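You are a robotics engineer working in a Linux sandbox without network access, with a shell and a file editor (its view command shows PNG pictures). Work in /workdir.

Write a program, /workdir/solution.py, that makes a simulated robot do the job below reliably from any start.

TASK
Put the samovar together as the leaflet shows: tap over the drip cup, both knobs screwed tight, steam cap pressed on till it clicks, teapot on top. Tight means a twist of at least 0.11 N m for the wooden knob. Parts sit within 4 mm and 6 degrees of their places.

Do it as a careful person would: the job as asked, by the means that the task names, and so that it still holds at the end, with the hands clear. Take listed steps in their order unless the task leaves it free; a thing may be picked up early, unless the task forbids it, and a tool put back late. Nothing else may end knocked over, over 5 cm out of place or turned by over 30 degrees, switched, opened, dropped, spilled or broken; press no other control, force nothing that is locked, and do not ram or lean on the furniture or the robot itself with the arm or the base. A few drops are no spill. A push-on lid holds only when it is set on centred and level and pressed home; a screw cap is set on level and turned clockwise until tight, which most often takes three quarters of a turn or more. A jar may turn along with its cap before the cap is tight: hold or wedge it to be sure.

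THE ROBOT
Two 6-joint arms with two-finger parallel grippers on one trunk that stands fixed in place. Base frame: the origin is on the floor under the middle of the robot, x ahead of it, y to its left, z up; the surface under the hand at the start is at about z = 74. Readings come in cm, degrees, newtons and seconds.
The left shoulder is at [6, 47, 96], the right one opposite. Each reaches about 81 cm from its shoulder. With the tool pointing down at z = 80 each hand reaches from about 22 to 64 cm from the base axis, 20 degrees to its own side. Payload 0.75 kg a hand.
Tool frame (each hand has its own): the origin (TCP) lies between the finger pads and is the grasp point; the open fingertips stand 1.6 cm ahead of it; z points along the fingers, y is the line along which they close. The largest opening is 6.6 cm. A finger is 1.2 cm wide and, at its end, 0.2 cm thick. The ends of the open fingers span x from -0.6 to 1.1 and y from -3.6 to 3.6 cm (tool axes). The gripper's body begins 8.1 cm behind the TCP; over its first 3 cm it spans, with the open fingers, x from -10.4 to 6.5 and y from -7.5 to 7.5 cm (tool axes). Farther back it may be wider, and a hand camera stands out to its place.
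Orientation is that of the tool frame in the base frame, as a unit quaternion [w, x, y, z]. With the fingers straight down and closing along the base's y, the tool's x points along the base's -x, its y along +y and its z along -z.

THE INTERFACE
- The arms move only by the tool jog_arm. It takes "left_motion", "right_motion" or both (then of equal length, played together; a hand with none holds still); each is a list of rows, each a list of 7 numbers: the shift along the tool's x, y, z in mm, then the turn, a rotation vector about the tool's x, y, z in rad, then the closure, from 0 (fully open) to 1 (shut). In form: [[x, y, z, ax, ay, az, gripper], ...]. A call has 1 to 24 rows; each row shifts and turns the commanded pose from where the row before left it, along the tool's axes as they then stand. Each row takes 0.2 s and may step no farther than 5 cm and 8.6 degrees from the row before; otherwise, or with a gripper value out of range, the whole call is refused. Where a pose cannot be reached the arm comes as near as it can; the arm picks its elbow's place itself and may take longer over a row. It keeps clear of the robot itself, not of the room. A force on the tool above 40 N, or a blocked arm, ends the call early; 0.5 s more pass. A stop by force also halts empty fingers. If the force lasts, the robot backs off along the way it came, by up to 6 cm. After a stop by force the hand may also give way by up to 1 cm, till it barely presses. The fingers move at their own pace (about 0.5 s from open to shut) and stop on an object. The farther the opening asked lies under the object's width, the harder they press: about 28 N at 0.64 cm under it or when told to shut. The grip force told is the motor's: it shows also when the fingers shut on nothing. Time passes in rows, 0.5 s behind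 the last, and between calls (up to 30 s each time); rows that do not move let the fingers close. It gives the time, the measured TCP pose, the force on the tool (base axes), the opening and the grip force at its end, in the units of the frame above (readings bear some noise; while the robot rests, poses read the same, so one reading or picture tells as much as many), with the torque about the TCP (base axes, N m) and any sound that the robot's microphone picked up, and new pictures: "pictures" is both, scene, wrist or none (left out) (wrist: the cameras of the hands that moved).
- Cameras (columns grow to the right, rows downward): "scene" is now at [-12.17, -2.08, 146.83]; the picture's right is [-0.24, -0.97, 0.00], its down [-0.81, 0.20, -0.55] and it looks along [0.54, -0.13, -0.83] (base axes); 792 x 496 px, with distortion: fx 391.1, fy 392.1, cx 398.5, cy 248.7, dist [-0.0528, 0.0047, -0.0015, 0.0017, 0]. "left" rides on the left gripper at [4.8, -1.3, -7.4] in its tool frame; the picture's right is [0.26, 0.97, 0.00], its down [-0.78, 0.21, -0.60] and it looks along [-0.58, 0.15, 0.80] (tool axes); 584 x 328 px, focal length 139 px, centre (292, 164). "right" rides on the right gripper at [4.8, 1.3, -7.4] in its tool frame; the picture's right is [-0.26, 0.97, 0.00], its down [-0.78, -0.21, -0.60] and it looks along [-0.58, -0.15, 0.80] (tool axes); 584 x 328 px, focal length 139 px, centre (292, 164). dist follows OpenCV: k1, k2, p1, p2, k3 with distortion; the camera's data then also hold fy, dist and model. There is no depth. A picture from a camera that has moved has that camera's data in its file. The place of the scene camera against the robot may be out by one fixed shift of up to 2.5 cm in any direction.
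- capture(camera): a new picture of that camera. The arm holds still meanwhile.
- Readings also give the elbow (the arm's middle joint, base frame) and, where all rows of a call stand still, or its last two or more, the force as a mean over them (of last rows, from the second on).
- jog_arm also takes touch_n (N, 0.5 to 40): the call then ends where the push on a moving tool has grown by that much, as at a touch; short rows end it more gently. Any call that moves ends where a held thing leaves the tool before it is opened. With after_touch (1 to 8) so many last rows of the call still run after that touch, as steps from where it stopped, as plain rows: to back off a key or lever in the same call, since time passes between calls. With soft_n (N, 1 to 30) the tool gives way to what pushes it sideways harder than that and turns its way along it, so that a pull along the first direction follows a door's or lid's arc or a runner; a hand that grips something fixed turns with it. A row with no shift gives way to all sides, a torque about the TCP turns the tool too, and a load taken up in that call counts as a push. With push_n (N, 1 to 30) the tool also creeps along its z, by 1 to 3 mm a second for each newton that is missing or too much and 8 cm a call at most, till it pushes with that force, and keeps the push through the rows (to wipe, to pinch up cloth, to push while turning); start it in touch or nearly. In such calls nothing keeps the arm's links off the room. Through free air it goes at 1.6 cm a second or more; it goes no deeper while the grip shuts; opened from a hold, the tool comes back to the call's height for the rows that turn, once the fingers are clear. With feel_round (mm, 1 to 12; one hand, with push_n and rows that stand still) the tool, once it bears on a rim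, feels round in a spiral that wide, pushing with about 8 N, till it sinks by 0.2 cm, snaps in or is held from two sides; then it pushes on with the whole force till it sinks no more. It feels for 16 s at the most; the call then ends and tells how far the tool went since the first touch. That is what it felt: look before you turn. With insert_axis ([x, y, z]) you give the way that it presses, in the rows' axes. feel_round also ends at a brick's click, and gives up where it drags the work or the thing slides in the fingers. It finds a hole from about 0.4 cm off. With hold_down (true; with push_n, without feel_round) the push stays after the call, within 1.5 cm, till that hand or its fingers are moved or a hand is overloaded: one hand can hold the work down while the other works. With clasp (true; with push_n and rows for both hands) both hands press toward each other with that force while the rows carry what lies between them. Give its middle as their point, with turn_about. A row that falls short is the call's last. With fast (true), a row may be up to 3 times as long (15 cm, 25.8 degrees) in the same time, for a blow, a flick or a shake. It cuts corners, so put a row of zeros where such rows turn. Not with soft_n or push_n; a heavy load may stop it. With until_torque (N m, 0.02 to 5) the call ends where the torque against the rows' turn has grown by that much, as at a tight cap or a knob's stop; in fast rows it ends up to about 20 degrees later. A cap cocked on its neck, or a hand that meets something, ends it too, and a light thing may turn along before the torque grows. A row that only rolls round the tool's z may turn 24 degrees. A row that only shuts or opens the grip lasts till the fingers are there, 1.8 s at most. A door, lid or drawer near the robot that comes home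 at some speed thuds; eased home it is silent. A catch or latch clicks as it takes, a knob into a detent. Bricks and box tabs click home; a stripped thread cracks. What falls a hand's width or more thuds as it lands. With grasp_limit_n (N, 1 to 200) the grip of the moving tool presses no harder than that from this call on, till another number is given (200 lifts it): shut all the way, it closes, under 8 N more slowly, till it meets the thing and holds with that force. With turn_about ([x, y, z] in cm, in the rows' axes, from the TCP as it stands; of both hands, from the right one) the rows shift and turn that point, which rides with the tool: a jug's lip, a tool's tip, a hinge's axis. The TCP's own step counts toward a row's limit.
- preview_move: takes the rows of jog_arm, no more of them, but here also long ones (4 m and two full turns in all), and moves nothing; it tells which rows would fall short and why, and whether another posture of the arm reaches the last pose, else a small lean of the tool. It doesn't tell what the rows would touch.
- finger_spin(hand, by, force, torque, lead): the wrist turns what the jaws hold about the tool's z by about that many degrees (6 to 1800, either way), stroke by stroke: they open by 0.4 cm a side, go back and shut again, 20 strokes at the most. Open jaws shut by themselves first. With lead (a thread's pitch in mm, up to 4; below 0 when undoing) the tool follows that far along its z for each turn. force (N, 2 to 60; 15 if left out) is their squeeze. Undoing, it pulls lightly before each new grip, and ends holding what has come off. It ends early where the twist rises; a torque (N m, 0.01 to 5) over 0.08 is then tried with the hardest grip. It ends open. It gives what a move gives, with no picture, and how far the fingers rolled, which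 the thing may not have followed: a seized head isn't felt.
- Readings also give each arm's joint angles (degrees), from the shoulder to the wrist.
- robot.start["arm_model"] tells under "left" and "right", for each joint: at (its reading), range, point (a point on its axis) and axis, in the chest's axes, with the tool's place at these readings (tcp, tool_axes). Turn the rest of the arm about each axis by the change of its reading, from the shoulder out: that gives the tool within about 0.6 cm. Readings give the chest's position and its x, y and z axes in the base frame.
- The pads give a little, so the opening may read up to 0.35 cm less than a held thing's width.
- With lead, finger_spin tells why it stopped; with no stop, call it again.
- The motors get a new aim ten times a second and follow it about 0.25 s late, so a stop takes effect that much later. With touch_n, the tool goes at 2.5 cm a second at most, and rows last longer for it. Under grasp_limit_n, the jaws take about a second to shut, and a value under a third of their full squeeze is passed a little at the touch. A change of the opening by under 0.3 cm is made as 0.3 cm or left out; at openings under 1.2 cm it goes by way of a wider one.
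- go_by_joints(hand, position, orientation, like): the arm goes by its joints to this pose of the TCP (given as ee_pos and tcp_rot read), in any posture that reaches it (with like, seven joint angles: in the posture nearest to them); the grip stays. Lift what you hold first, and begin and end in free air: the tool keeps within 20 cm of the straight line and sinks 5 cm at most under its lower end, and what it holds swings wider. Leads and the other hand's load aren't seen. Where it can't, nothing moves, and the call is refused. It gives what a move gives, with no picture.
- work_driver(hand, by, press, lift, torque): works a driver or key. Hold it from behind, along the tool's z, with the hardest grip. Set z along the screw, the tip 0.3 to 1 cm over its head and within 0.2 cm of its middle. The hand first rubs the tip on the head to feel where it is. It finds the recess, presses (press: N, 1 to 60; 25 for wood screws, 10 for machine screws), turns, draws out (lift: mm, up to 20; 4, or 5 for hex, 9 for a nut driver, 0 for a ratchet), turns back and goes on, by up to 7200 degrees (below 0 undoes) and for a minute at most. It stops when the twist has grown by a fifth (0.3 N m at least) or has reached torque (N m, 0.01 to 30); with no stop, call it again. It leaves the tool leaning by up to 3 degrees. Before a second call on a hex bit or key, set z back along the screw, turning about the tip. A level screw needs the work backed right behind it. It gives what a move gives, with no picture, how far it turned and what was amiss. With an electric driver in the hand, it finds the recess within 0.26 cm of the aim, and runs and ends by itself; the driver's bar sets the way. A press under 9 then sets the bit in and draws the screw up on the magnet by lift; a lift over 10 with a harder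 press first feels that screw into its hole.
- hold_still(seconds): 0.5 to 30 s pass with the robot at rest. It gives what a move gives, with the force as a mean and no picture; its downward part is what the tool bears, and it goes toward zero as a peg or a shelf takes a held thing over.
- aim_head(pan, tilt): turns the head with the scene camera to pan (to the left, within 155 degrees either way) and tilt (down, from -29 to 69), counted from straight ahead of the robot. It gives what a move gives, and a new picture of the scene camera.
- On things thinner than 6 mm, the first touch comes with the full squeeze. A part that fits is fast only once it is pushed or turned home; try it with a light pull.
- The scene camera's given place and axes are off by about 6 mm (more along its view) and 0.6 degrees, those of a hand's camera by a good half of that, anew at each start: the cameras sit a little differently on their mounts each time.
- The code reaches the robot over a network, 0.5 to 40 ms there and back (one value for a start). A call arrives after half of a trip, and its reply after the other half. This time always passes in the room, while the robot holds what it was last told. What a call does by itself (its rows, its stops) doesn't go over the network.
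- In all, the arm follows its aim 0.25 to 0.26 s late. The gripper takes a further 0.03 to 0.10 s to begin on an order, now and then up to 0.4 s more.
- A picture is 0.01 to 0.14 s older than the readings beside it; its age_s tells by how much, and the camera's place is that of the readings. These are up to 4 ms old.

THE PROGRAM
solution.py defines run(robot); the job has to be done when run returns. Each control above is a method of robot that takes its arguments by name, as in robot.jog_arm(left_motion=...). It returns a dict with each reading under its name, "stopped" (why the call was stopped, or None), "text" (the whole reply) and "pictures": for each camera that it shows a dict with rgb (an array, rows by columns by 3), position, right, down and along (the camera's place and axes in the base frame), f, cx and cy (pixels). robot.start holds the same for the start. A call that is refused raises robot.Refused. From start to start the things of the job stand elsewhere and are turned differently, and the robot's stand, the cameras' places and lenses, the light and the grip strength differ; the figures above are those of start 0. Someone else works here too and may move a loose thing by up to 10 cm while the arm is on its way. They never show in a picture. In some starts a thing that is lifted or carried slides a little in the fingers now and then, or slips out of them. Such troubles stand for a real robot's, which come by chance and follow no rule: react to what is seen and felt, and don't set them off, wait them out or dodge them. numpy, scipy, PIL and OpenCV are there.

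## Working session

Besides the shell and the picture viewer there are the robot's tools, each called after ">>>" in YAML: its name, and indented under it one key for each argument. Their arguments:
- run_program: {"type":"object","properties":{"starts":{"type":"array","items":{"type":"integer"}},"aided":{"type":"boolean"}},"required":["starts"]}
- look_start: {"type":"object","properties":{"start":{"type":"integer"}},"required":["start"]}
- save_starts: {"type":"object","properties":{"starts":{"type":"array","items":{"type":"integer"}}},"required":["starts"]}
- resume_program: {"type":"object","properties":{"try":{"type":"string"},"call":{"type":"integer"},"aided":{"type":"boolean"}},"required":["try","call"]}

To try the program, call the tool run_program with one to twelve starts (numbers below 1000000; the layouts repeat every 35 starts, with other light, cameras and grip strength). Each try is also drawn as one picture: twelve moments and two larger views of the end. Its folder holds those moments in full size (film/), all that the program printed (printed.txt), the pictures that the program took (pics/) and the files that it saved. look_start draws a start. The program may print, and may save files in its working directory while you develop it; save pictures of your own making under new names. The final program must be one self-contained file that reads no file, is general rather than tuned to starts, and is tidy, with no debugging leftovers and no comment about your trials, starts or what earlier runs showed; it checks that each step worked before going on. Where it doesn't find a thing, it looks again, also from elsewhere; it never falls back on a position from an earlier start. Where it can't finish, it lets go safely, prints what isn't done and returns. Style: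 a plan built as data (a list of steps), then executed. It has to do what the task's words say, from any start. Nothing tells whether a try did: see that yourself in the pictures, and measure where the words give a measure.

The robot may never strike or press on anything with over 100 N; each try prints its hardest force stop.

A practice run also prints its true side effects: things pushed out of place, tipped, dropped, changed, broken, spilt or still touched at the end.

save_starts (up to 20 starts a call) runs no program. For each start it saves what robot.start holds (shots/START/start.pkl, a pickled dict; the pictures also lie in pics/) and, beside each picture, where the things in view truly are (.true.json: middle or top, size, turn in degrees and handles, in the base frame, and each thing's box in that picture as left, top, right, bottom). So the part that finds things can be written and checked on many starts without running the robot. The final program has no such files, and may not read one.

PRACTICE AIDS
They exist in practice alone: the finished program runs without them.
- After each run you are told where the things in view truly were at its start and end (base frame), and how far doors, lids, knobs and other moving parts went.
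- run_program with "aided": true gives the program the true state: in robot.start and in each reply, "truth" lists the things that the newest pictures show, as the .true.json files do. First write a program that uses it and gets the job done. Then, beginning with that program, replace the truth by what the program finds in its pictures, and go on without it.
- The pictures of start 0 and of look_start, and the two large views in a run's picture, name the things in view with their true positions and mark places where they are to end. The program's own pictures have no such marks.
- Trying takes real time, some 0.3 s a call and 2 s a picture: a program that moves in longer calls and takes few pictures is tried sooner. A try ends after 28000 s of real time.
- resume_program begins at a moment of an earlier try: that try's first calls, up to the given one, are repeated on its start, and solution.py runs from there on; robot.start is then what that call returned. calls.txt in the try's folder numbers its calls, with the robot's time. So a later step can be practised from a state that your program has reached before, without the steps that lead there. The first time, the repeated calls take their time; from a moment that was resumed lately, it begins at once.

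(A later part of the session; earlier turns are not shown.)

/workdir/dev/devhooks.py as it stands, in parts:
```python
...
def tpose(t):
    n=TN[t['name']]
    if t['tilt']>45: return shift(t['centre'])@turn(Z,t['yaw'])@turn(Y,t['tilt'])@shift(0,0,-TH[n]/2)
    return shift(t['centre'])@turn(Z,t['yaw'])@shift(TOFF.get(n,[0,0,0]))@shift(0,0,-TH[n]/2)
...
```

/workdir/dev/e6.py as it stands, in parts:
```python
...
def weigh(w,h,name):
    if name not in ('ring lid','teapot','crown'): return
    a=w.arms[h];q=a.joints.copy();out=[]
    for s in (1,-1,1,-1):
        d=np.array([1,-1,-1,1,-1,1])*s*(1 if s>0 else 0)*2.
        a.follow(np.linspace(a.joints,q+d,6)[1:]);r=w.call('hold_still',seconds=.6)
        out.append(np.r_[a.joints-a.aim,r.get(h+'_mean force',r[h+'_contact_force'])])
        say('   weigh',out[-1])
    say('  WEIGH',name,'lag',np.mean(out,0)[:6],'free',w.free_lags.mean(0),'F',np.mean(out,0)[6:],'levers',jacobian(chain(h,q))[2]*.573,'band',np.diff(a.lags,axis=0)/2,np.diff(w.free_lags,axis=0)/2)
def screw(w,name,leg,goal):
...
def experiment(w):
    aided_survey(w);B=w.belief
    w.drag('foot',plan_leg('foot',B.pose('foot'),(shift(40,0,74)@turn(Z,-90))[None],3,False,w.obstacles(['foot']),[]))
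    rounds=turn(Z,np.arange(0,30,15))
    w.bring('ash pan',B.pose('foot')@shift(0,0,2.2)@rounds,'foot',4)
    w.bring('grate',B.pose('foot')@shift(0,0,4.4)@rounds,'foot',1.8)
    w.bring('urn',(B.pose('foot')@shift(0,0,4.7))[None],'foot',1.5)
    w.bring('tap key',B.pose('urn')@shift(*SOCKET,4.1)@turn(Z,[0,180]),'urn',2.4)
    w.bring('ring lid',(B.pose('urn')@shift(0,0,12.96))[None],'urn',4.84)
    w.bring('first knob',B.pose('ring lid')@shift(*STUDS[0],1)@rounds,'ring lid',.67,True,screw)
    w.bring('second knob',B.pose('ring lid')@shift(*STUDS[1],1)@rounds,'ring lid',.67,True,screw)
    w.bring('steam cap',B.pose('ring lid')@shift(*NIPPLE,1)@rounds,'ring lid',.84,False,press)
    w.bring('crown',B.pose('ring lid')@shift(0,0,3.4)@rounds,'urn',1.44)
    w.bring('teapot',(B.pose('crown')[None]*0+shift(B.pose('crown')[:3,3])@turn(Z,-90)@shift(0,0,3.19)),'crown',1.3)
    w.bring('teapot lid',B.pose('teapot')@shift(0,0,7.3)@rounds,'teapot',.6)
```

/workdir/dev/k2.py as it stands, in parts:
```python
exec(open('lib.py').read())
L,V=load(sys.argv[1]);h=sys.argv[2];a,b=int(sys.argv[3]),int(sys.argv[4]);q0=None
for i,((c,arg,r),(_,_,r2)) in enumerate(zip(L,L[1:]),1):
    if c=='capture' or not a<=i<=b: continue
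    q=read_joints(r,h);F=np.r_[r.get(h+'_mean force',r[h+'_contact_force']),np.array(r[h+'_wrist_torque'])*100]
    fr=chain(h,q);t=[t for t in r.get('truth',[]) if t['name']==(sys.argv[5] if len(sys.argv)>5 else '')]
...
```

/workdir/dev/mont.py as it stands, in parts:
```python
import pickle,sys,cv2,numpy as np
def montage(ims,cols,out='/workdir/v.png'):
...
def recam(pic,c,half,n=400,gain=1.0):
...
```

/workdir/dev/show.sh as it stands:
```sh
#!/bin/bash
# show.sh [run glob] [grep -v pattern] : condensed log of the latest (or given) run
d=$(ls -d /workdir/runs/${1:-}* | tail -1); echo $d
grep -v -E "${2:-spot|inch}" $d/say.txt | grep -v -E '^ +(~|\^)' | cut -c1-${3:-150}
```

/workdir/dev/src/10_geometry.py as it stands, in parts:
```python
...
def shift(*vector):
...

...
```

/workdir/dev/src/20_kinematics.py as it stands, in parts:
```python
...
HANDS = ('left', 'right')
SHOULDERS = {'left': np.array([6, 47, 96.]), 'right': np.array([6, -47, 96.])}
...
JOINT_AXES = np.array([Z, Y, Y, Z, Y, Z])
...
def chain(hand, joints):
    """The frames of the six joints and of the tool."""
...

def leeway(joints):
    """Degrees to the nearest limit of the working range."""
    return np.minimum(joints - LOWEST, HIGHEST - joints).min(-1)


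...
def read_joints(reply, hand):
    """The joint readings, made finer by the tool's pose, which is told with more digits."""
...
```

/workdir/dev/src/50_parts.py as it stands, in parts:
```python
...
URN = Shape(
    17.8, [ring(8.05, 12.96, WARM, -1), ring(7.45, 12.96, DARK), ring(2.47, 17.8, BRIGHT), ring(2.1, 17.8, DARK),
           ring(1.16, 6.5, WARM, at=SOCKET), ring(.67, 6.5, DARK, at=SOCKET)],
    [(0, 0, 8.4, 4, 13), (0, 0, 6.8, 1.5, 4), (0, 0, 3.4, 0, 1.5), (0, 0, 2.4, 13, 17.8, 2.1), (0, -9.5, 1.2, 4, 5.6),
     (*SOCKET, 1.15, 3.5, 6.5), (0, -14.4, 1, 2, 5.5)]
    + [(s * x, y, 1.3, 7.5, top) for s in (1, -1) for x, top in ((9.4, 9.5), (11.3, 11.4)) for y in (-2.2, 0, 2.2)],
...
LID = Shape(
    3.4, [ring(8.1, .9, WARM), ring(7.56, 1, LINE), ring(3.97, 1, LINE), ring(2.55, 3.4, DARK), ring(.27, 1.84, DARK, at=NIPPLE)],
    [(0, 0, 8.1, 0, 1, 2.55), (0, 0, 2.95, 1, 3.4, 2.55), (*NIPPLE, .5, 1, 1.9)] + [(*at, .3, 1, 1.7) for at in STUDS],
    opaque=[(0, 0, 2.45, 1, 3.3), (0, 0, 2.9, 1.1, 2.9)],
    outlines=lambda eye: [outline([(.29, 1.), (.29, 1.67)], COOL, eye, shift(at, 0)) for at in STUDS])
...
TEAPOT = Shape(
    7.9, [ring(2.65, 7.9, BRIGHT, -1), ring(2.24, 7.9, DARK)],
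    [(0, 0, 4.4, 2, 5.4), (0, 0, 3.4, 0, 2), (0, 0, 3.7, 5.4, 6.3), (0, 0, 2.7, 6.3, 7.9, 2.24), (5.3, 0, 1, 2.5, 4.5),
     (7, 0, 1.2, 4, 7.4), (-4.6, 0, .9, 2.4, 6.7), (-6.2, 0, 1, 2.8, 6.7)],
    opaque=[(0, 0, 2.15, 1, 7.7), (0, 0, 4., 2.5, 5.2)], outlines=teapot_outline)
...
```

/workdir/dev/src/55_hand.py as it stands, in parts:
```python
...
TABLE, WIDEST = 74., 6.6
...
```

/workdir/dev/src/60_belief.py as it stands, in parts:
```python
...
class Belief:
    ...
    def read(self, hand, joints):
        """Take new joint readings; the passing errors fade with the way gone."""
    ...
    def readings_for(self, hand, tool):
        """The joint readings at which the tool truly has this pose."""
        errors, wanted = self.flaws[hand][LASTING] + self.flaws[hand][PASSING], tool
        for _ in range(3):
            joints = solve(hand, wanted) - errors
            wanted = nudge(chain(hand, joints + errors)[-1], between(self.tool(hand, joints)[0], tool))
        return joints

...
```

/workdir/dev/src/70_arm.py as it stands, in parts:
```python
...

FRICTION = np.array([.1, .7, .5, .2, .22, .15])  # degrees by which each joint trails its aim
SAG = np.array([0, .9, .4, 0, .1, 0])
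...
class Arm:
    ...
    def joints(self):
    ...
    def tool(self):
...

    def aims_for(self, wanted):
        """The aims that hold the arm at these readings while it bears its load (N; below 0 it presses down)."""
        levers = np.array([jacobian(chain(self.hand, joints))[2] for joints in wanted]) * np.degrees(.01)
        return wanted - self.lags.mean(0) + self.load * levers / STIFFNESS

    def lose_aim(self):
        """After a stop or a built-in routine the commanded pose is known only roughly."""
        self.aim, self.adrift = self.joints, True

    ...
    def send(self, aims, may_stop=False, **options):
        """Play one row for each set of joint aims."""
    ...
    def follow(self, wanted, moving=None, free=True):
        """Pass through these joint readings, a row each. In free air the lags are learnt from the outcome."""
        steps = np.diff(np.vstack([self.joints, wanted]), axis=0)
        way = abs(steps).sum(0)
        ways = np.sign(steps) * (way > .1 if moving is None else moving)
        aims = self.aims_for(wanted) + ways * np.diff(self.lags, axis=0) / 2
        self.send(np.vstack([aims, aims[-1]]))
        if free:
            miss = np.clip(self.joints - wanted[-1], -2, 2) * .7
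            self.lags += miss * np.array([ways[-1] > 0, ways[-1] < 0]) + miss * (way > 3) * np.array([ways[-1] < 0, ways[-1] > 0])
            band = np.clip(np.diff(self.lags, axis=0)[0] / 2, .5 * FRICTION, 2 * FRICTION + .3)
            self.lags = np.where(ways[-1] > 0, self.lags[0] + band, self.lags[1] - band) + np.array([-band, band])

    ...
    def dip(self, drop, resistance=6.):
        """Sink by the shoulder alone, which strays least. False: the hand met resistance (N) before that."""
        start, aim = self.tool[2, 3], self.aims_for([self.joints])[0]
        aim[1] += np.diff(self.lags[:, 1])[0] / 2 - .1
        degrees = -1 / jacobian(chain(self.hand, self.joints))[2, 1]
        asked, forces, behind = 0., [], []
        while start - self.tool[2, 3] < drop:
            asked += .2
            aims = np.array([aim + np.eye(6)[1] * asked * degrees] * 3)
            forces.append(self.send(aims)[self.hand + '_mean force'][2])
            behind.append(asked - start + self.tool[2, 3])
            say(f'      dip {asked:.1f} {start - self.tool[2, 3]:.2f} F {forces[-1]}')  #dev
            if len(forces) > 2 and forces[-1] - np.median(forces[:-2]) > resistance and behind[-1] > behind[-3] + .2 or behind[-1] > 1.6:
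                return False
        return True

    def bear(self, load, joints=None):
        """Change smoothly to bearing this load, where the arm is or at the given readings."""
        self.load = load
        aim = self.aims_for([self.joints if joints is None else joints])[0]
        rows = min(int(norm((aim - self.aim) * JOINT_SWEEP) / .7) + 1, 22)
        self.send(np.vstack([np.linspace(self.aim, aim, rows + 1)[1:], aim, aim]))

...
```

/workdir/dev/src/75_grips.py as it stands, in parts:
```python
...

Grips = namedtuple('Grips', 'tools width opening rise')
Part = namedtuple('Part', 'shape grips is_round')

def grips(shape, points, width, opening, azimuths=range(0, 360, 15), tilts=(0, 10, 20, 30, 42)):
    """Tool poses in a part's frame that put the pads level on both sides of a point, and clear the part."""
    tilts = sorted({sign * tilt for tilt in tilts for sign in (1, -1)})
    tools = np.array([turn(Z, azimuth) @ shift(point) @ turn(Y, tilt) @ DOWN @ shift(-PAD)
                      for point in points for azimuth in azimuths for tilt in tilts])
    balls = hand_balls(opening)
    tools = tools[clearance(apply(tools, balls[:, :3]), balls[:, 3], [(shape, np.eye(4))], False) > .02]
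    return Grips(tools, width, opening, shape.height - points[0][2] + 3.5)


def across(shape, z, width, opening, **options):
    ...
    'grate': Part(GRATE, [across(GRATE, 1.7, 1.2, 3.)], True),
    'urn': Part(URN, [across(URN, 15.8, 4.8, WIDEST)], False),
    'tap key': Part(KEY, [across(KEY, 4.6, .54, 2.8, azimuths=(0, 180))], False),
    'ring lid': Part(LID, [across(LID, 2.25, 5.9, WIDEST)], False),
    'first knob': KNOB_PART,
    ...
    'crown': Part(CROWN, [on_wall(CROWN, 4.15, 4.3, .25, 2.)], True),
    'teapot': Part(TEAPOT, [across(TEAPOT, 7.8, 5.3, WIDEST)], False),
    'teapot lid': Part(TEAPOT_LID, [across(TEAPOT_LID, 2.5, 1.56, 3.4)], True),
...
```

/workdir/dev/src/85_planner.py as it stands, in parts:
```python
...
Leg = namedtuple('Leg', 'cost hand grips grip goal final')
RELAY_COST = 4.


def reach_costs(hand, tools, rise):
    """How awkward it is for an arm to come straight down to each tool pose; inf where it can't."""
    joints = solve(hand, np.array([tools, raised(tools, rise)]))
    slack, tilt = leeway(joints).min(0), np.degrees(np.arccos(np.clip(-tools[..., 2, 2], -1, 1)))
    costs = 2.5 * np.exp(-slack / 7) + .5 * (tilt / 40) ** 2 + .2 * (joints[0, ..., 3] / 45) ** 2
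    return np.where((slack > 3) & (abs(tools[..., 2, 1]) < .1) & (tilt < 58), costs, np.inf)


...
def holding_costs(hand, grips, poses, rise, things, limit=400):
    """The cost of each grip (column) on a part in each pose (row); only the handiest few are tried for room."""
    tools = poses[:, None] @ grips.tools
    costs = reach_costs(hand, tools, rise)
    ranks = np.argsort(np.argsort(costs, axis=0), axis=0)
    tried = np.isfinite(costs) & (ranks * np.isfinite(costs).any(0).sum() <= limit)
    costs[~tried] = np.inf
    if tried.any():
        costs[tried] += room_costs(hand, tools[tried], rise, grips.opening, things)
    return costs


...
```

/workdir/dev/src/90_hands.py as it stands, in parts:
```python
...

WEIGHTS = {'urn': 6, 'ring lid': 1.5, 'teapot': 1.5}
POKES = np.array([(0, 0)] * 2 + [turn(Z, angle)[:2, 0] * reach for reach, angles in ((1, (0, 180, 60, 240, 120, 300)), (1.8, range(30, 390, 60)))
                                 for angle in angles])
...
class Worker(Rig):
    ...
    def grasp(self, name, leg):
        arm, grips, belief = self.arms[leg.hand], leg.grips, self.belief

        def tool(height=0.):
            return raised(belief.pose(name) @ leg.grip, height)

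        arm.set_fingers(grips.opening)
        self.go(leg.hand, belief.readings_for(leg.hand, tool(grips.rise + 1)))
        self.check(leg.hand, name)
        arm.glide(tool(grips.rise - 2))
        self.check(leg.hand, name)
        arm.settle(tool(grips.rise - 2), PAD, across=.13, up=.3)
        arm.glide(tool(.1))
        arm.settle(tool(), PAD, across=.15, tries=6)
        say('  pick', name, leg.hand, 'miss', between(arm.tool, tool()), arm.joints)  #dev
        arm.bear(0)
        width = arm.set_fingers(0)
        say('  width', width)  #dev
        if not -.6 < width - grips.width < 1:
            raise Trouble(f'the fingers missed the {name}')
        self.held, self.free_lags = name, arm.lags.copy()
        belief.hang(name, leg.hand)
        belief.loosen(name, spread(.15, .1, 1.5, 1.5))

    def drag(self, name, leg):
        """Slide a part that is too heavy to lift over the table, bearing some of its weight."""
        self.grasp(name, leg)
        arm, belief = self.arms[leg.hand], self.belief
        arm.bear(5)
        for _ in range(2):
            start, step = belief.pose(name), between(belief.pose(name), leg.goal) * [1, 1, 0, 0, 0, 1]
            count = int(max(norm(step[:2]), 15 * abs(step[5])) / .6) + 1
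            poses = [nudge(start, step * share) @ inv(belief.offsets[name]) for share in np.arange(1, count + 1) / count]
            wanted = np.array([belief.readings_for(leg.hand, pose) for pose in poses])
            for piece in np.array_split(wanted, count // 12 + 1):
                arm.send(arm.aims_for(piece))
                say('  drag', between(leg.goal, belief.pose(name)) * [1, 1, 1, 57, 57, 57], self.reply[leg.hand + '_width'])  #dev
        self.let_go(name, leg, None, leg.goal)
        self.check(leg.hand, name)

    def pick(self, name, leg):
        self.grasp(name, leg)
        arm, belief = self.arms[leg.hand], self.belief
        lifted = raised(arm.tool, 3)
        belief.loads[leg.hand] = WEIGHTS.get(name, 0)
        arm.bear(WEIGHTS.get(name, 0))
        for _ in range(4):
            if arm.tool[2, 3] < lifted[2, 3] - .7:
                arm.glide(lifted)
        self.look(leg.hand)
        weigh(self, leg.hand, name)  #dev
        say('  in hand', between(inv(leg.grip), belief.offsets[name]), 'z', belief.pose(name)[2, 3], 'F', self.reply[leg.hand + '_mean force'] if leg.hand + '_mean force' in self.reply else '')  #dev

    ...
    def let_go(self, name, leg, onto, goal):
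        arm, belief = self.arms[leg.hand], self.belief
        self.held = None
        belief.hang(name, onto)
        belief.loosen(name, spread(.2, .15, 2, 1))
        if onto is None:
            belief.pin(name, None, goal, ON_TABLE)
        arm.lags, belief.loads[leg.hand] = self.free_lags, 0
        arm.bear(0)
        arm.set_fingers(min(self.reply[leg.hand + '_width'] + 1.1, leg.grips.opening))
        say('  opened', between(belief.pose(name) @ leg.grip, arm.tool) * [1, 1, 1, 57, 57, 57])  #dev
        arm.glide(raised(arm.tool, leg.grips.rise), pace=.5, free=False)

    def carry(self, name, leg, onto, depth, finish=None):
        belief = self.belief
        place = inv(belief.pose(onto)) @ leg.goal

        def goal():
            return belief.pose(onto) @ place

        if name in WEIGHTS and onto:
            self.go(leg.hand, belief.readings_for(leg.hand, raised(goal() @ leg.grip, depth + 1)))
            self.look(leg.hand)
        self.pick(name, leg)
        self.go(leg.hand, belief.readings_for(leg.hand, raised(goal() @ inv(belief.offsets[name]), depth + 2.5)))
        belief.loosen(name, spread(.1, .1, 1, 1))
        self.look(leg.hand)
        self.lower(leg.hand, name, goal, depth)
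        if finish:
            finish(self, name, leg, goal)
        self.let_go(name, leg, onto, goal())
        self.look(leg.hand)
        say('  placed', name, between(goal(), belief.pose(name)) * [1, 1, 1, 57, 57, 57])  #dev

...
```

```bash
cd /workdir/dev; cat > k3.py <<'E'
exec(open('lib.py').read())
import os
D={j:[] for j in range(6)}
for run in sorted(glob.glob('/workdir/runs/01[0-7]*')):
    L,V=pickle.load(open(run+'/log.pkl','rb'))
    for h in HANDS:
        q0=None
        for i,((c,arg,r),(_,_,r2)) in enumerate(zip(L,L[1:]),1):
            if c=='capture' or 'aims' not in r2 or h not in r2['aims']: continue
            q=read_joints(r,h);fr=chain(h,q);rr=[((f[:2,3]-SHOULDERS[h][:2])@fr[0][:2,0])/100 for f in (fr[2],fr[3],fr[6])]
            w=r[h+'_width'];held=r[h+'_grasp_force']>10
            load=6.8 if held and 4.5<w<5.3 else 0
            if q0 is not None and c=='jog_arm' and not r['stopped'] and (not held or load) :
                t2=8.85*rr[0]+7.65*rr[1]+(2.45+load)*rr[2];t3=7.65*(rr[1]-rr[0])+(2.45+load)*(rr[2]-rr[0]);t5=(2.45+load)*(rr[2]-rr[1])
                for j,t in enumerate((t2,t2,t3,t5,t5,t5)):
                    if abs(q-q0)[j]>.6: D[j].append((t,np.sign(q-q0)[j],(q-r2['aims'][h])[j],h=='left',int(run[-1])))
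            q0=q
for j in range(6):
    A=np.array(D[j])
    for s in (1,-1):
        B=A[A[:,1]==s];B=B[abs(B[:,2]-np.median(B[:,2]))<2.2];p=np.polyfit(B[:,0],B[:,2],1);print(j+1,s,len(B),p,'res',(B[:,2]-np.polyval(p,B[:,0])).std().round(2),'raw',B[:,2].std().round(2))
A=np.array(D[1]);print(A[A[:,1]<0][np.argsort(A[A[:,1]<0][:,0])][:,[0,2,3,4]].T)
import json
R=[]
for s in range(35):
    for t in json.load(open(f'/workdir/shots/{s}/pics/000_scene.true.json'))['things']+json.load(open(f'/workdir/shots/{s}/pics/000_left.true.json'))['things']:
        if t['name']=='samovar urn': p=tpose(t);R.append((s,round(norm(p[:2,3]-[6,47])),round(norm(p[:2,3]-[6,-47]))));break
print(R)
E
python3 k3.py
```

```text
1 1 10 [ 0.02 -0.28] res 0.06 raw 0.07
1 -1 16 [-0.02  0.31] res 0.12 raw 0.13
2 1 35 [ 0.1  -0.33] res 0.13 raw 0.23
2 -1 28 [0.28 0.14] res 0.2 raw 0.63
3 1 36 [ 0.27 -0.77] res 0.28 raw 0.43
3 -1 29 [ 0.31 -0.24] res 0.33 raw 0.48
4 1 25 [-0.95 -0.03] res 0.27 raw 0.31
4 -1 24 [-0.42  0.17] res 0.19 raw 0.2
5 1 28 [0.04 0.08] res 0.29 raw 0.29
5 -1 45 [0.12 0.26] res 0.27 raw 0.28
6 1 27 [ 0.61 -0.36] res 0.24 raw 0.28
6 -1 28 [-0.2   0.22] res 0.21 raw 0.21
[[1.04 1.08 4.27 4.98 5.05 5.16 5.19 6.24 6.41 6.42 6.46 6.48 6.61 6.69 6.8  6.89 6.93 7.02 7.46 7.55 8.06 8.12 8.18 8.23 9.71 9.74 9.92 9.97]
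 [0.25 0.85 1.1  1.63 1.44 1.75 1.5  1.76 1.89 1.79 1.92 1.84 1.92 1.79 2.1  1.92 2.11 2.37 1.84 2.52 2.66 2.18 2.11 2.88 2.77 2.86 2.97 2.97]
 [0.   0.   1.   0.   0.   0.   0.   0.   0.   0.   1.   0.   1.   0.   0.   0.   0.   0.   0.   0.   0.   0.   0.   0.   1.   1.   1.   1.  ]
 [2.   2.   2.   2.   2.   2.   2.   2.   2.   2.   2.   2.   2.   2.   2.   2.   2.   2.   2.   2.   2.   2.   2.   2.   2.   2.   2.   2.  ]]
[(0, 60, 89), (1, 48, 95), (2, 51, 83), (3, 60, 91), (4, 49, 95), (5, 65, 94), (6, 52, 93), (7, 51, 84), (8, 64, 110), (9, 51, 96), (10, 52, 96), (11, 49, 88), (12, 59, 91), (13, 65, 95), (14, 55, 96), (15, 53, 76), (16, 54, 95), (17, 47, 94), (18, 61, 90), (19, 52, 96), (20, 65, 91), (21, 48, 101), (22, 57, 92), (23, 56, 83), (24, 50, 103), (25, 61, 97), (26, 52, 95), (27, 47, 100), (28, 44, 95), (29, 57, 89), (30, 54, 89), (31, 45, 96), (32, 54, 88), (33, 64, 107), (34, 59, 106)]
```

```bash
cd /workdir/dev
python3 - <<'E'
p='src/20_kinematics.py';s=open(p).read()
s=s.replace('''def leeway(''','''def torques(hand, joints, load):
    """What the arm's weight and a load (N) at the tool put on each joint, in N m."""
    frames = chain(hand, joints)
    weights = [(2, 8.85), (3, 7.65), (6, 2.45 + load)]
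    return np.stack([sum(weight * np.cross(frames[at][..., :3, 3] - frames[k][..., :3, 3], frames[k][..., :3, :3] @ axis)[..., 2]
                         for at, weight in weights if at > k) for k, axis in enumerate(JOINT_AXES)], -1) / 100


def leeway(''')
open(p,'w').write(s)
p='src/70_arm.py';s=open(p).read()
a=s.index("FRICTION =");b=s.index("JUMP =")
s=s[:a]+'''SAG = np.array([0, -.1, -.5, -.1, .17, 0])  # degrees by which each joint rests off its aim
FRICTION = np.array([.15, .23, .3, .2, .15, .2])  # degrees by which it trails its aim
SAG_PER_TORQUE = np.array([0, .19, .29, .5, .3, 0])
FRICTION_PER_TORQUE = np.array([0, .09, .02, 0, 0, 0])
'''+s[b:]
a=s.index("    def aims_for");b=s.index("    def lose_aim")
s=s[:a]+'''    def aims_for(self, wanted, ways=0):
        """The aims that bring the joints to these readings from the sides given, or hold them there."""
        strain = torques(self.hand, wanted, self.load)
        friction = np.diff(self.lags, axis=0)[0] / 2 + FRICTION_PER_TORQUE * abs(strain)
        return wanted - self.lags.mean(0) - SAG_PER_TORQUE * strain + ways * friction

'''+s[b:]
s=s.replace("aims = self.aims_for(wanted) + ways * np.diff(self.lags, axis=0) / 2","aims = self.aims_for(wanted, ways)")
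s=s.replace('''        start, aim = self.tool[2, 3], self.aims_for([self.joints])[0]
        aim[1] += np.diff(self.lags[:, 1])[0] / 2 - .1
''','''        start, aim = self.tool[2, 3], self.aims_for(self.joints, np.eye(6)[1])
''')
s=s.replace("aim = self.aims_for([self.joints if joints is None else joints])[0]","aim = self.aims_for(self.joints if joints is None else joints)")
s=s.replace("band = np.clip(np.diff(self.lags, axis=0)[0] / 2, .5 * FRICTION, 2 * FRICTION + .3)","band = np.clip(np.diff(self.lags, axis=0)[0] / 2, .3 * FRICTION, 2 * FRICTION + .3)")
open(p,'w').write(s)
p='src/85_planner.py';s=open(p).read()
s=s.replace('''def reach_costs(hand, tools, rise):''','''def reach_costs(hand, tools, rise, load=0.):''')
s=s.replace('''    return np.where((slack > 3)''','''    if load:
        costs += np.exp((torques(hand, joints[0], load)[..., 1] - MOST_TORQUE) / .4) * 3
    return np.where((slack > 3)''')
s=s.replace("RELAY_COST = 4.","RELAY_COST = 4.\nMOST_TORQUE = 11.2  # N m with which the shoulder still lifts")
s=s.replace("costs = reach_costs(hand, tools, rise)\n","costs = reach_costs(hand, tools, rise, grips.load)\n")
open(p,'w').write(s)
p='src/75_grips.py';s=open(p).read()
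s=s.replace("'tools width opening rise'","'tools width opening rise load'").replace("tilts=(0, 10, 20, 30, 42)):","tilts=(0, 10, 20, 30, 42), load=0.):").replace("points[0][2] + 3.5)","points[0][2] + 3.5, load)")
s=s.replace("across(URN, 15.8, 4.8, WIDEST)","across(URN, 15.8, 4.8, WIDEST, tilts=(0, 10, 20, 30, 40, 50), load=6.8)").replace("across(LID, 2.25, 5.9, WIDEST)","across(LID, 2.25, 5.9, WIDEST, load=2.)").replace("across(TEAPOT, 7.8, 5.3, WIDEST)","across(TEAPOT, 7.8, 5.3, WIDEST, load=1.5)")
open(p,'w').write(s)
p='src/90_hands.py';s=open(p).read()
s=s.replace("WEIGHTS = {'urn': 6, 'ring lid': 1.5, 'teapot': 1.5}\n","").replace("WEIGHTS.get(name, 0)","leg.grips.load").replace("if name in WEIGHTS and onto","if leg.grips.load and onto")
s=s.replace("self.held, self.free_lags = name, arm.lags.copy()","self.held = name").replace("arm.lags, belief.loads[leg.hand] = self.free_lags, 0","belief.loads[leg.hand] = 0")
s=s.replace('''        for _ in range(2):
            start, step''','''        for _ in range(3):
            behind = arm.aim - arm.aims_for(arm.joints)
            start, step''').replace("arm.send(arm.aims_for(piece))","arm.send(arm.aims_for(piece) + behind * [1, 0, 0, 1, 0, 1])")
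s=s.replace("arm.bear(5)","arm.bear(3)")
open(p,'w').write(s)
p='e6.py';s=open(p).read()
s=s.replace(",'free',w.free_lags.mean(0)","").replace(",np.diff(w.free_lags,axis=0)/2","").replace("shift(40,0,74)","shift(38,0,74)")
open(p,'w').write(s)
E
python3 - <<'E'
exec(open('lib.py').read())
print(torques('left',np.array([-53,40.3,48.5,2,71,0]),6.8),torques('left',np.array([-53,40.3,48.5,40,51,0]),6.8))
E
./build.sh aided.py e6.py
```

```text
[ 0.   11.87  5.71 -0.06  0.64 -0.  ] [ 0.   12.42  6.25 -0.92  0.92  0.  ]
```

>>> run_program:
  starts: [2]
  aided: true

```text
start 2: the program ran to its end; ended at 383 s after 272 calls; force stops 0; side effects: none; picture: runs/018_start2/film.png
truly, at the start (base frame, cm): samovar foot middle [49.6, -2.6, 77.1], turned -88.0 degrees; ash pan middle [32.8, -11.9, 75.0], turned 178.0 degrees; iron grate middle [36.8, -23.7, 75.4], turned -104.0 degrees; samovar urn middle [50.0, 19.9, 82.9], turned -12.0 degrees; ring lid middle [50.8, -21.4, 75.7], turned -88.0 degrees; samovar crown middle [54.7, -38.9, 76.2], turned -33.0 degrees; small teapot middle [33.4, -41.8, 77.9], turned -105.0 degrees; small teapot lid middle [25.4, -24.1, 75.6], turned 157.0 degrees; tap key middle [29.8, 22.7, 77.1], turned 121.0 degrees; wooden knob middle [22.4, -5.9, 75.2], turned -169.0 degrees; wooden knob middle [30.1, 10.4, 75.2], turned 43.0 degrees; steam cap middle [24.3, -13.5, 75.0], turned 35.0 degrees; key block middle [30.0, 31.0, 75.1], turned -90.0 degrees
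truly, at the end (base frame, cm): samovar foot middle [31.3, 0.9, 77.1], turned -89.0 degrees; samovar urn middle [33.5, 0.8, 88.3], turned -85.0 degrees; ring lid middle [37.4, 1.1, 93.5], turned -87.0 degrees; samovar crown middle [54.7, -38.9, 76.2], turned -33.0 degrees; small teapot middle [33.4, -41.8, 77.9], turned -105.0 degrees; small teapot lid middle [25.4, -24.1, 75.6], turned 157.0 degrees; tap key middle [25.0, 0.1, 86.7], turned 91.0 degrees; wooden knob middle [22.4, -5.9, 75.2], turned -169.0 degrees; wooden knob middle [30.1, 10.4, 75.2], turned 43.0 degrees; steam cap middle [24.3, -13.5, 75.0], turned 35.0 degrees; key block middle [30.0, 31.0, 75.1], turned -90.0 degrees
ERR Trouble('no way to take hold of the first knob')
```

```bash
cd /workdir/dev; ./show.sh 018 'inch|spot|weigh|dip|   down' 200
```

```text
/workdir/runs/018_start2
[10]   pick foot right miss [-0.12 -0.04 -0.04  0.    0.    0.  ] [  42.99   55.06   57.33  -19.69   42.06 -144.18]
[12]   width 1.29
[14]   drag [13.84 -3.37 -0.05  0.7   0.2  -1.49] 1.29
[15]   drag [ 8.61 -2.96 -0.19  0.58 -0.   -2.88] 1.29
[16]   drag [ 2.91 -1.87 -0.1   0.47 -0.06 -3.89] 1.29
[17]   drag [-0.24  0.16 -0.1   0.4   0.26 -0.3 ] 1.29
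[18]   drag [-1.3   0.9  -0.08  0.38  0.26  1.37] 1.29
[20]   opened [-0.09  0.35  0.01  1.07  0.16 -0.71]
[22] LEG ash pan right cost 1.8 True [ 32.8 -11.9  74. ] -> [37.21  0.98 76.19] grip z [-0.12  0.07 -0.99]
[32]   pick ash pan right miss [-0.09 -0.01 -0.12 -0.    0.    0.  ] [ 56.01  36.18  97.11 -11.32  47.55  94.51]
[34]   width 1.07
[37]   in hand [ 0.07 -0.02  0.16  0.01  0.   -0.  ] z 76.87778784708604 F 
[50]   poke [0. 0.] True [-0.25 -0.14  3.36 -0.43  0.79 -0.12] TRUE z [79.4, 81.6] c [37.0, 0.9, 80.5] tilt 1 yaw -90.0 belief-err [ 0.06 -0.08  0.04]
[63]   opened [ 0.    0.02  0.1  -0.51  0.52 -0.51]
[65]   placed ash pan [-0.16 -0.15  0.11 -0.94  0.6  -0.09]
[65] LEG grate right cost 1.0 True [ 36.91 -23.8   74.01] -> [37.3   0.95 78.38] grip z [ 0.    0.17 -0.98]
[74]   pick grate right miss [ 0.08  0.04 -0.02 -0.   -0.    0.  ] [  41.82   26.39  116.92  -15.72   32.82 -112.96]
[76]   width 1.11
[79]   in hand [ 0.04 -0.04  0.02  0.   -0.    0.  ] z 76.64612615111989 F 
[105]   poke [0. 0.] False [-0.16 -0.14  0.87 -0.67  0.8  -0.24] TRUE z [79.0, 82.1] c [37.1, 0.9, 80.5] tilt 1 yaw -74.0 belief-err [ 0.03 -0.12  0.15]
[116]   opened [-0.03  0.11  0.02 -0.49  0.61  0.04]
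[118]   placed grate [-0.18 -0.18  0.16 -0.93  1.24 -0.31]
[118] LEG urn left cost 1.0 True [50.94 23.53 74.01] -> [37.3   0.92 78.69] grip z [ 0.43  0.25 -0.87]
[131]   pick urn left miss [ 0.03  0.02 -0.05 -0.01  0.   -0.  ] [-38.02  23.02  93.47  34.28  49.66 -71.84]
[133]   width 5.0
[136]   in hand [ 0.05  0.01  0.03  0.   -0.    0.01] z 77.0282739374689 F 
[151]   poke [0. 0.] True [-0.17  0.28  0.74  0.75  0.52  0.23] TRUE z [79.5, 97.4] c [33.5, 1.0, 88.5] tilt 0 yaw -88.0 belief-err [ 0.15  0.06 -0.18]
[158]   opened [ 0.1  -0.08  0.21  0.08  0.28  0.44]
[160]   placed urn [ 0.01 -0.01  0.67 -0.07  0.11  0.24]
[160] LEG tap key left cost 2.4 True [29.85 22.92 73.94] -> [25.09  0.66 83.47] grip z [-0.17  0.   -0.98]
[167]   pick tap key left miss [ 0.08 -0.    0.06 -0.   -0.   -0.  ] [-45.22  15.   129.8   -3.41  25.28  18.58]
[169]   width 0.48
[172]   in hand [-0.03 -0.03 -0.04  0.02 -0.02  0.01] z 76.70376579311186 F 
[185]   poke [0. 0.] True [-0.11  0.18  1.66  1.15  0.42  0.24] TRUE z [84.8, 91.3] c [25.1, 0.5, 88.1] tilt 4 yaw 93.0 belief-err [-0.08  0.15  0.07]
[205]   opened [ 0.15 -0.38  0.15  1.69 -0.28  0.58]
[207]   placed tap key [-0.52 -0.77 -0.95  2.71  7.41 -0.4 ]
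[207] LEG ring lid right cost 1.1 True [ 50.9  -21.37  73.99] -> [37.33  0.95 92.27] grip z [-0.33  0.09 -0.94]
[223]   pick ring lid right miss [-0.01 -0.09 -0.06  0.   -0.    0.  ] [ 23.71  41.12  87.88  24.35  42.2  -72.68]
[225]   width 5.81
[236]   WEIGH ring lid lag [ 0.06  1.43  0.39 -0.37  0.13  0.3 ] F [ 0.94  0.38 -2.19] levers [ 0.   -0.51 -0.28  0.04 -0.02 -0.  ] band [[0.11 0.25 0.09 0.23 0.23 0.08]]
[236]   in hand [ 0.03  0.    0.    0.   -0.    0.01] z 76.91842860147705 F [0.96, 0.23, -0.64]
[252]   poke [0. 0.] True [-0.06 -0.04  3.94 -0.61  0.62  0.49] TRUE z [96.0, 99.8] c [37.2, 1.0, 97.9] tilt 1 yaw -87.0 belief-err [ 0.08 -0.07  0.01]
[270]   opened [ 0.05  0.03  0.19 -0.4   0.02  0.05]
[272]   placed ring lid [ 0.15  0.11 -0.59  0.48  0.16 -0.28]
[272] LEG first knob left cost inf True [24.23 -5.66 75.27] -> [37.7  -5.12 92.62] grip z [ 1.  0. -0.]
[272] Traceback (most recent call last):
  File "solution.py", line 1292, in run
    try: experiment(w)
  File "solution.py", line 1328, in experiment
    w.bring('first knob',B.pose('ring lid')@shift(*STUDS[0],1)@rounds,'ring lid',.67,True,screw)
  File "solution.py", line 1223, in bring
    raise Trouble(f'no way to take hold of the {name}')
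<run_path>.Trouble: no way to take hold of the first knob
```

```bash
cd /workdir/dev; ./show.sh 018 'inch|weigh' 200 | grep -E '^\[(15[0-9]|160|17[3-9]|18[0-9]|19[0-9]|20[0-7]|24[0-9]|25[0-9]|26[0-9]|27[0-9])\]' | grep -v -E 'spot (teapot|crown|steam|first|second|key block)' | cut -c1-190
```

```text
[150]       dip 1.0 0.98 F -5.68
[151]       dip 1.2 1.36 F -6.59
[151]   poke [0. 0.] True [-0.17  0.28  0.74  0.75  0.52  0.23] TRUE z [79.5, 97.4] c [33.5, 1.0, 88.5] tilt 0 yaw -88.0 belief-err [ 0.15  0.06 -0.18]
[152]       dip 0.2 0.13 F -5.47
[153]       dip 0.4 0.13 F -4.21
[154]       dip 0.6 0.14 F -0.5
[155]       dip 0.8 0.15 F 1.09
[156]       dip 1.0 0.15 F 2.47
[156]   down [-0.08  0.2   0.58  0.78  0.4   0.28] TRUE z [79.4, 97.3] c [33.5, 0.9, 88.3] tilt 0 yaw -88.0 belief-err [ 0.23  0.08 -0.13]
[158]   opened [ 0.1  -0.08  0.21  0.08  0.28  0.44]
[160]     spot urn         ok  d27 sh0.64 n225/223 sur0.2 [ 0.09 -0.15  0.14] [-0.9 -0.2  0.1] true-fit [-0.32  0.07 -0.01] yaw 1 tilt 0
[160]     spot ring lid    ok  d46 sh0.55 n86/90 sur0.8 [ 0.07  0.26 -0.18] [ 0.2 -0.1  0. ] true-fit [-0.17 -0.26  0.19] yaw -1 tilt 0
[160]   placed urn [ 0.01 -0.01  0.67 -0.07  0.11  0.24]
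[160] LEG tap key left cost 2.4 True [29.85 22.92 73.94] -> [25.09  0.66 83.47] grip z [-0.17  0.   -0.98]
[176]     spot urn         ok  d25 sh0.66 n129/136 sur0.3 [ 0.09 -0.07  0.15] [-0.1 -0.3  0.9] true-fit [-0.47  0.12 -0.05] yaw -0 tilt 0
[176]     spot foot        ok  d30 sh0.80 n69/70 sur0.2 [-0.04 -0.04 -0.07] [-0.2  0.  -0.1] true-fit [-0.05  0.1   0.12] yaw 0 tilt 0
[176]     spot tap key     ok  d13 sh0.53 n62/57 sur1.7 [-0.02  0.21 -0.1 ] [-0.6 -1.1 -0.5] true-fit [-0.01 -0.09 -0.08] yaw 1 tilt 2
[178]     spot urn         ok  d24 sh0.64 n85/83 sur0.1 [0.   0.02 0.01] [ 0.  -0.1 -0.2] true-fit [-0.37  0.01  0.08] yaw -0 tilt 0
[178]     spot foot        ok  d29 sh0.84 n70/69 sur0.6 [-0.07  0.01 -0.06] [-0.1 -0.   0. ] true-fit [-0.02  0.05  0.11] yaw 0 tilt 0
[178]     spot tap key     BAD d13 sh0.45 n59/62 sur0.7 [-0.02 -0.08  0.03] [-0.5 -0.1 -1.1] true-fit [ 0.02 -0.03 -0.12] yaw 2 tilt 3
[180]       dip 0.2 0.18 F -0.13
[181]       dip 0.4 0.23 F 0.44
[182]       dip 0.6 0.46 F 0.49
[183]       dip 0.8 0.46 F 1.08
[184]       dip 1.0 0.59 F 2.17
[185]       dip 1.2 1.30 F -0.62
[185]   poke [0. 0.] True [-0.11  0.18  1.66  1.15  0.42  0.24] TRUE z [84.8, 91.3] c [25.1, 0.5, 88.1] tilt 4 yaw 93.0 belief-err [-0.08  0.15  0.07]
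[186]    down 0.96 [-0.09 -0.01  0.97  0.16  0.05 -0.14] [1.4, -4.1, 0.3]
[187]    down 0.60 [-0.08 -0.06  0.63 -0.24 -0.06 -0.17] [-0.4, -0.8, 1.0]
[188]       dip 0.2 0.13 F 0.12
[189]       dip 0.4 0.26 F 1.89
[190]       dip 0.6 0.34 F 2.25
[191]       dip 0.8 0.38 F 3.06
[192]       dip 1.0 0.69 F 2.61
[193]       dip 1.2 0.73 F 3.36
[194]       dip 1.4 0.76 F 4.11
[195]       dip 1.6 0.96 F 4.66
[196]       dip 1.8 1.16 F 6.3
[197]       dip 2.0 1.26 F 6.73
[198]       dip 2.2 1.34 F 7.36
[199]       dip 2.4 1.63 F 6.8
[200]       dip 2.6 1.65 F 7.25
[201]       dip 2.8 1.87 F 8.32
[202]       dip 3.0 1.87 F 9.25
[203]       dip 3.2 1.89 F 12.34
[203]   down [-1.18 -0.3  -1.24  1.46  0.7  -1.91] TRUE z [81.9, 88.5] c [24.1, 0.0, 85.2] tilt 7 yaw 92.0 belief-err [-0.15  0.16  0.07]
[205]   opened [ 0.15 -0.38  0.15  1.69 -0.28  0.58]
[207]     spot urn         ok  d25 sh0.51 n81/80 sur0.1 [-0.02  0.02  0.02] [-0.1 -0.1 -0.1] true-fit [-0.38  0.09  0.05] yaw 3 tilt 0
[207]     spot foot        ok  d30 sh0.87 n69/69 sur0.5 [-0.02 -0.08 -0.07] [-0.2 -0.   0. ] true-fit [-0.07  0.14  0.12] yaw 0 tilt 0
[207]     spot tap key     ok  d18 sh0.58 n57/55 sur10.0 [ 0.71 -0.52  0.4 ] [0.7 6.5 2.1] true-fit [0.33 0.43 1.02] yaw -1 tilt 0
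[207]   placed tap key [-0.52 -0.77 -0.95  2.71  7.41 -0.4 ]
[207] LEG ring lid right cost 1.1 True [ 50.9  -21.37  73.99] -> [37.33  0.95 92.27] grip z [-0.33  0.09 -0.94]
[241]     spot ring lid    ok  d11 sh0.61 n235/234 sur0.1 [ 0.    0.   -0.04] [ 0.1 -0.   0.1] true-fit [-0.1   0.12  0.  ] yaw 0 tilt 1
[247]       dip 0.2 0.12 F -1.7
[248]       dip 0.4 0.22 F -0.91
[249]       dip 0.6 0.49 F -0.82
[250]       dip 0.8 0.76 F -1.39
[251]       dip 1.0 0.77 F -0.3
[252]       dip 1.2 1.37 F -2.46
[252]   poke [0. 0.] True [-0.06 -0.04  3.94 -0.61  0.62  0.49] TRUE z [96.0, 99.8] c [37.2, 1.0, 97.9] tilt 1 yaw -87.0 belief-err [ 0.08 -0.07  0.01]
[253]    down 3.24 [ 0.13  0.01  3.45  0.29 -0.26  0.12] [2.8, 4.5, -1.2]
[254]    down 2.75 [ 0.14  0.12  2.99  0.4  -0.31  0.07] [0.2, 0.5, -0.1]
[255]    down 2.29 [ 0.14  0.13  2.68  0.44 -0.36  0.07] [1.2, 0.4, -1.1]
[256]    down 1.98 [ 0.11  0.17  2.12  0.53 -0.23  0.09] [-0.9, -0.4, -0.6]
[257]    down 1.42 [ 0.11  0.1   1.43  0.47 -0.29  0.09] [0.2, 1.2, 0.0]
[258]    down 0.73 [ 0.09  0.02  0.63  0.42 -0.27 -0.04] [1.2, 1.7, 0.7]
[259]       dip 0.2 0.09 F -0.8
[260]       dip 0.4 0.26 F -0.39
[261]       dip 0.6 0.39 F -0.32
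[262]       dip 0.8 1.00 F -2.18
[263]       dip 1.0 0.99 F -0.99
[264]       dip 1.2 1.07 F -0.17
[265]       dip 1.4 1.11 F 1.93
[266]       dip 1.6 1.11 F 3.16
[267]       dip 1.8 1.09 F 5.4
[268]       dip 2.0 1.09 F 6.59
[268]   down [ 0.11  0.04 -0.46 -0.1   0.16  0.16] TRUE z [91.8, 95.2] c [37.4, 1.1, 93.5] tilt 0 yaw -87.0 belief-err [ 0.05 -0.09  0.01]
[270]   opened [ 0.05  0.03  0.19 -0.4   0.02  0.05]
[272]     spot ring lid    ok  d15 sh0.77 n207/204 sur0.1 [ 0.04  0.01 -0.05] [ 0.4 -0.1 -0.5] true-fit [-0.09  0.08  0.04] yaw 1 tilt 0
[272]     spot urn         ok  d26 sh0.60 n94/95 sur1.2 [ 0.01 -0.16  0.13] [-0.5 -0.2  0. ] true-fit [-0.41  0.25 -0.05] yaw 3 tilt 0
[272]   placed ring lid [ 0.15  0.11 -0.59  0.48  0.16 -0.28]
[272] LEG first knob left cost inf True [24.23 -5.66 75.27] -> [37.7  -5.12 92.62] grip z [ 1.  0. -0.]
[272] Traceback (most recent call last):
```

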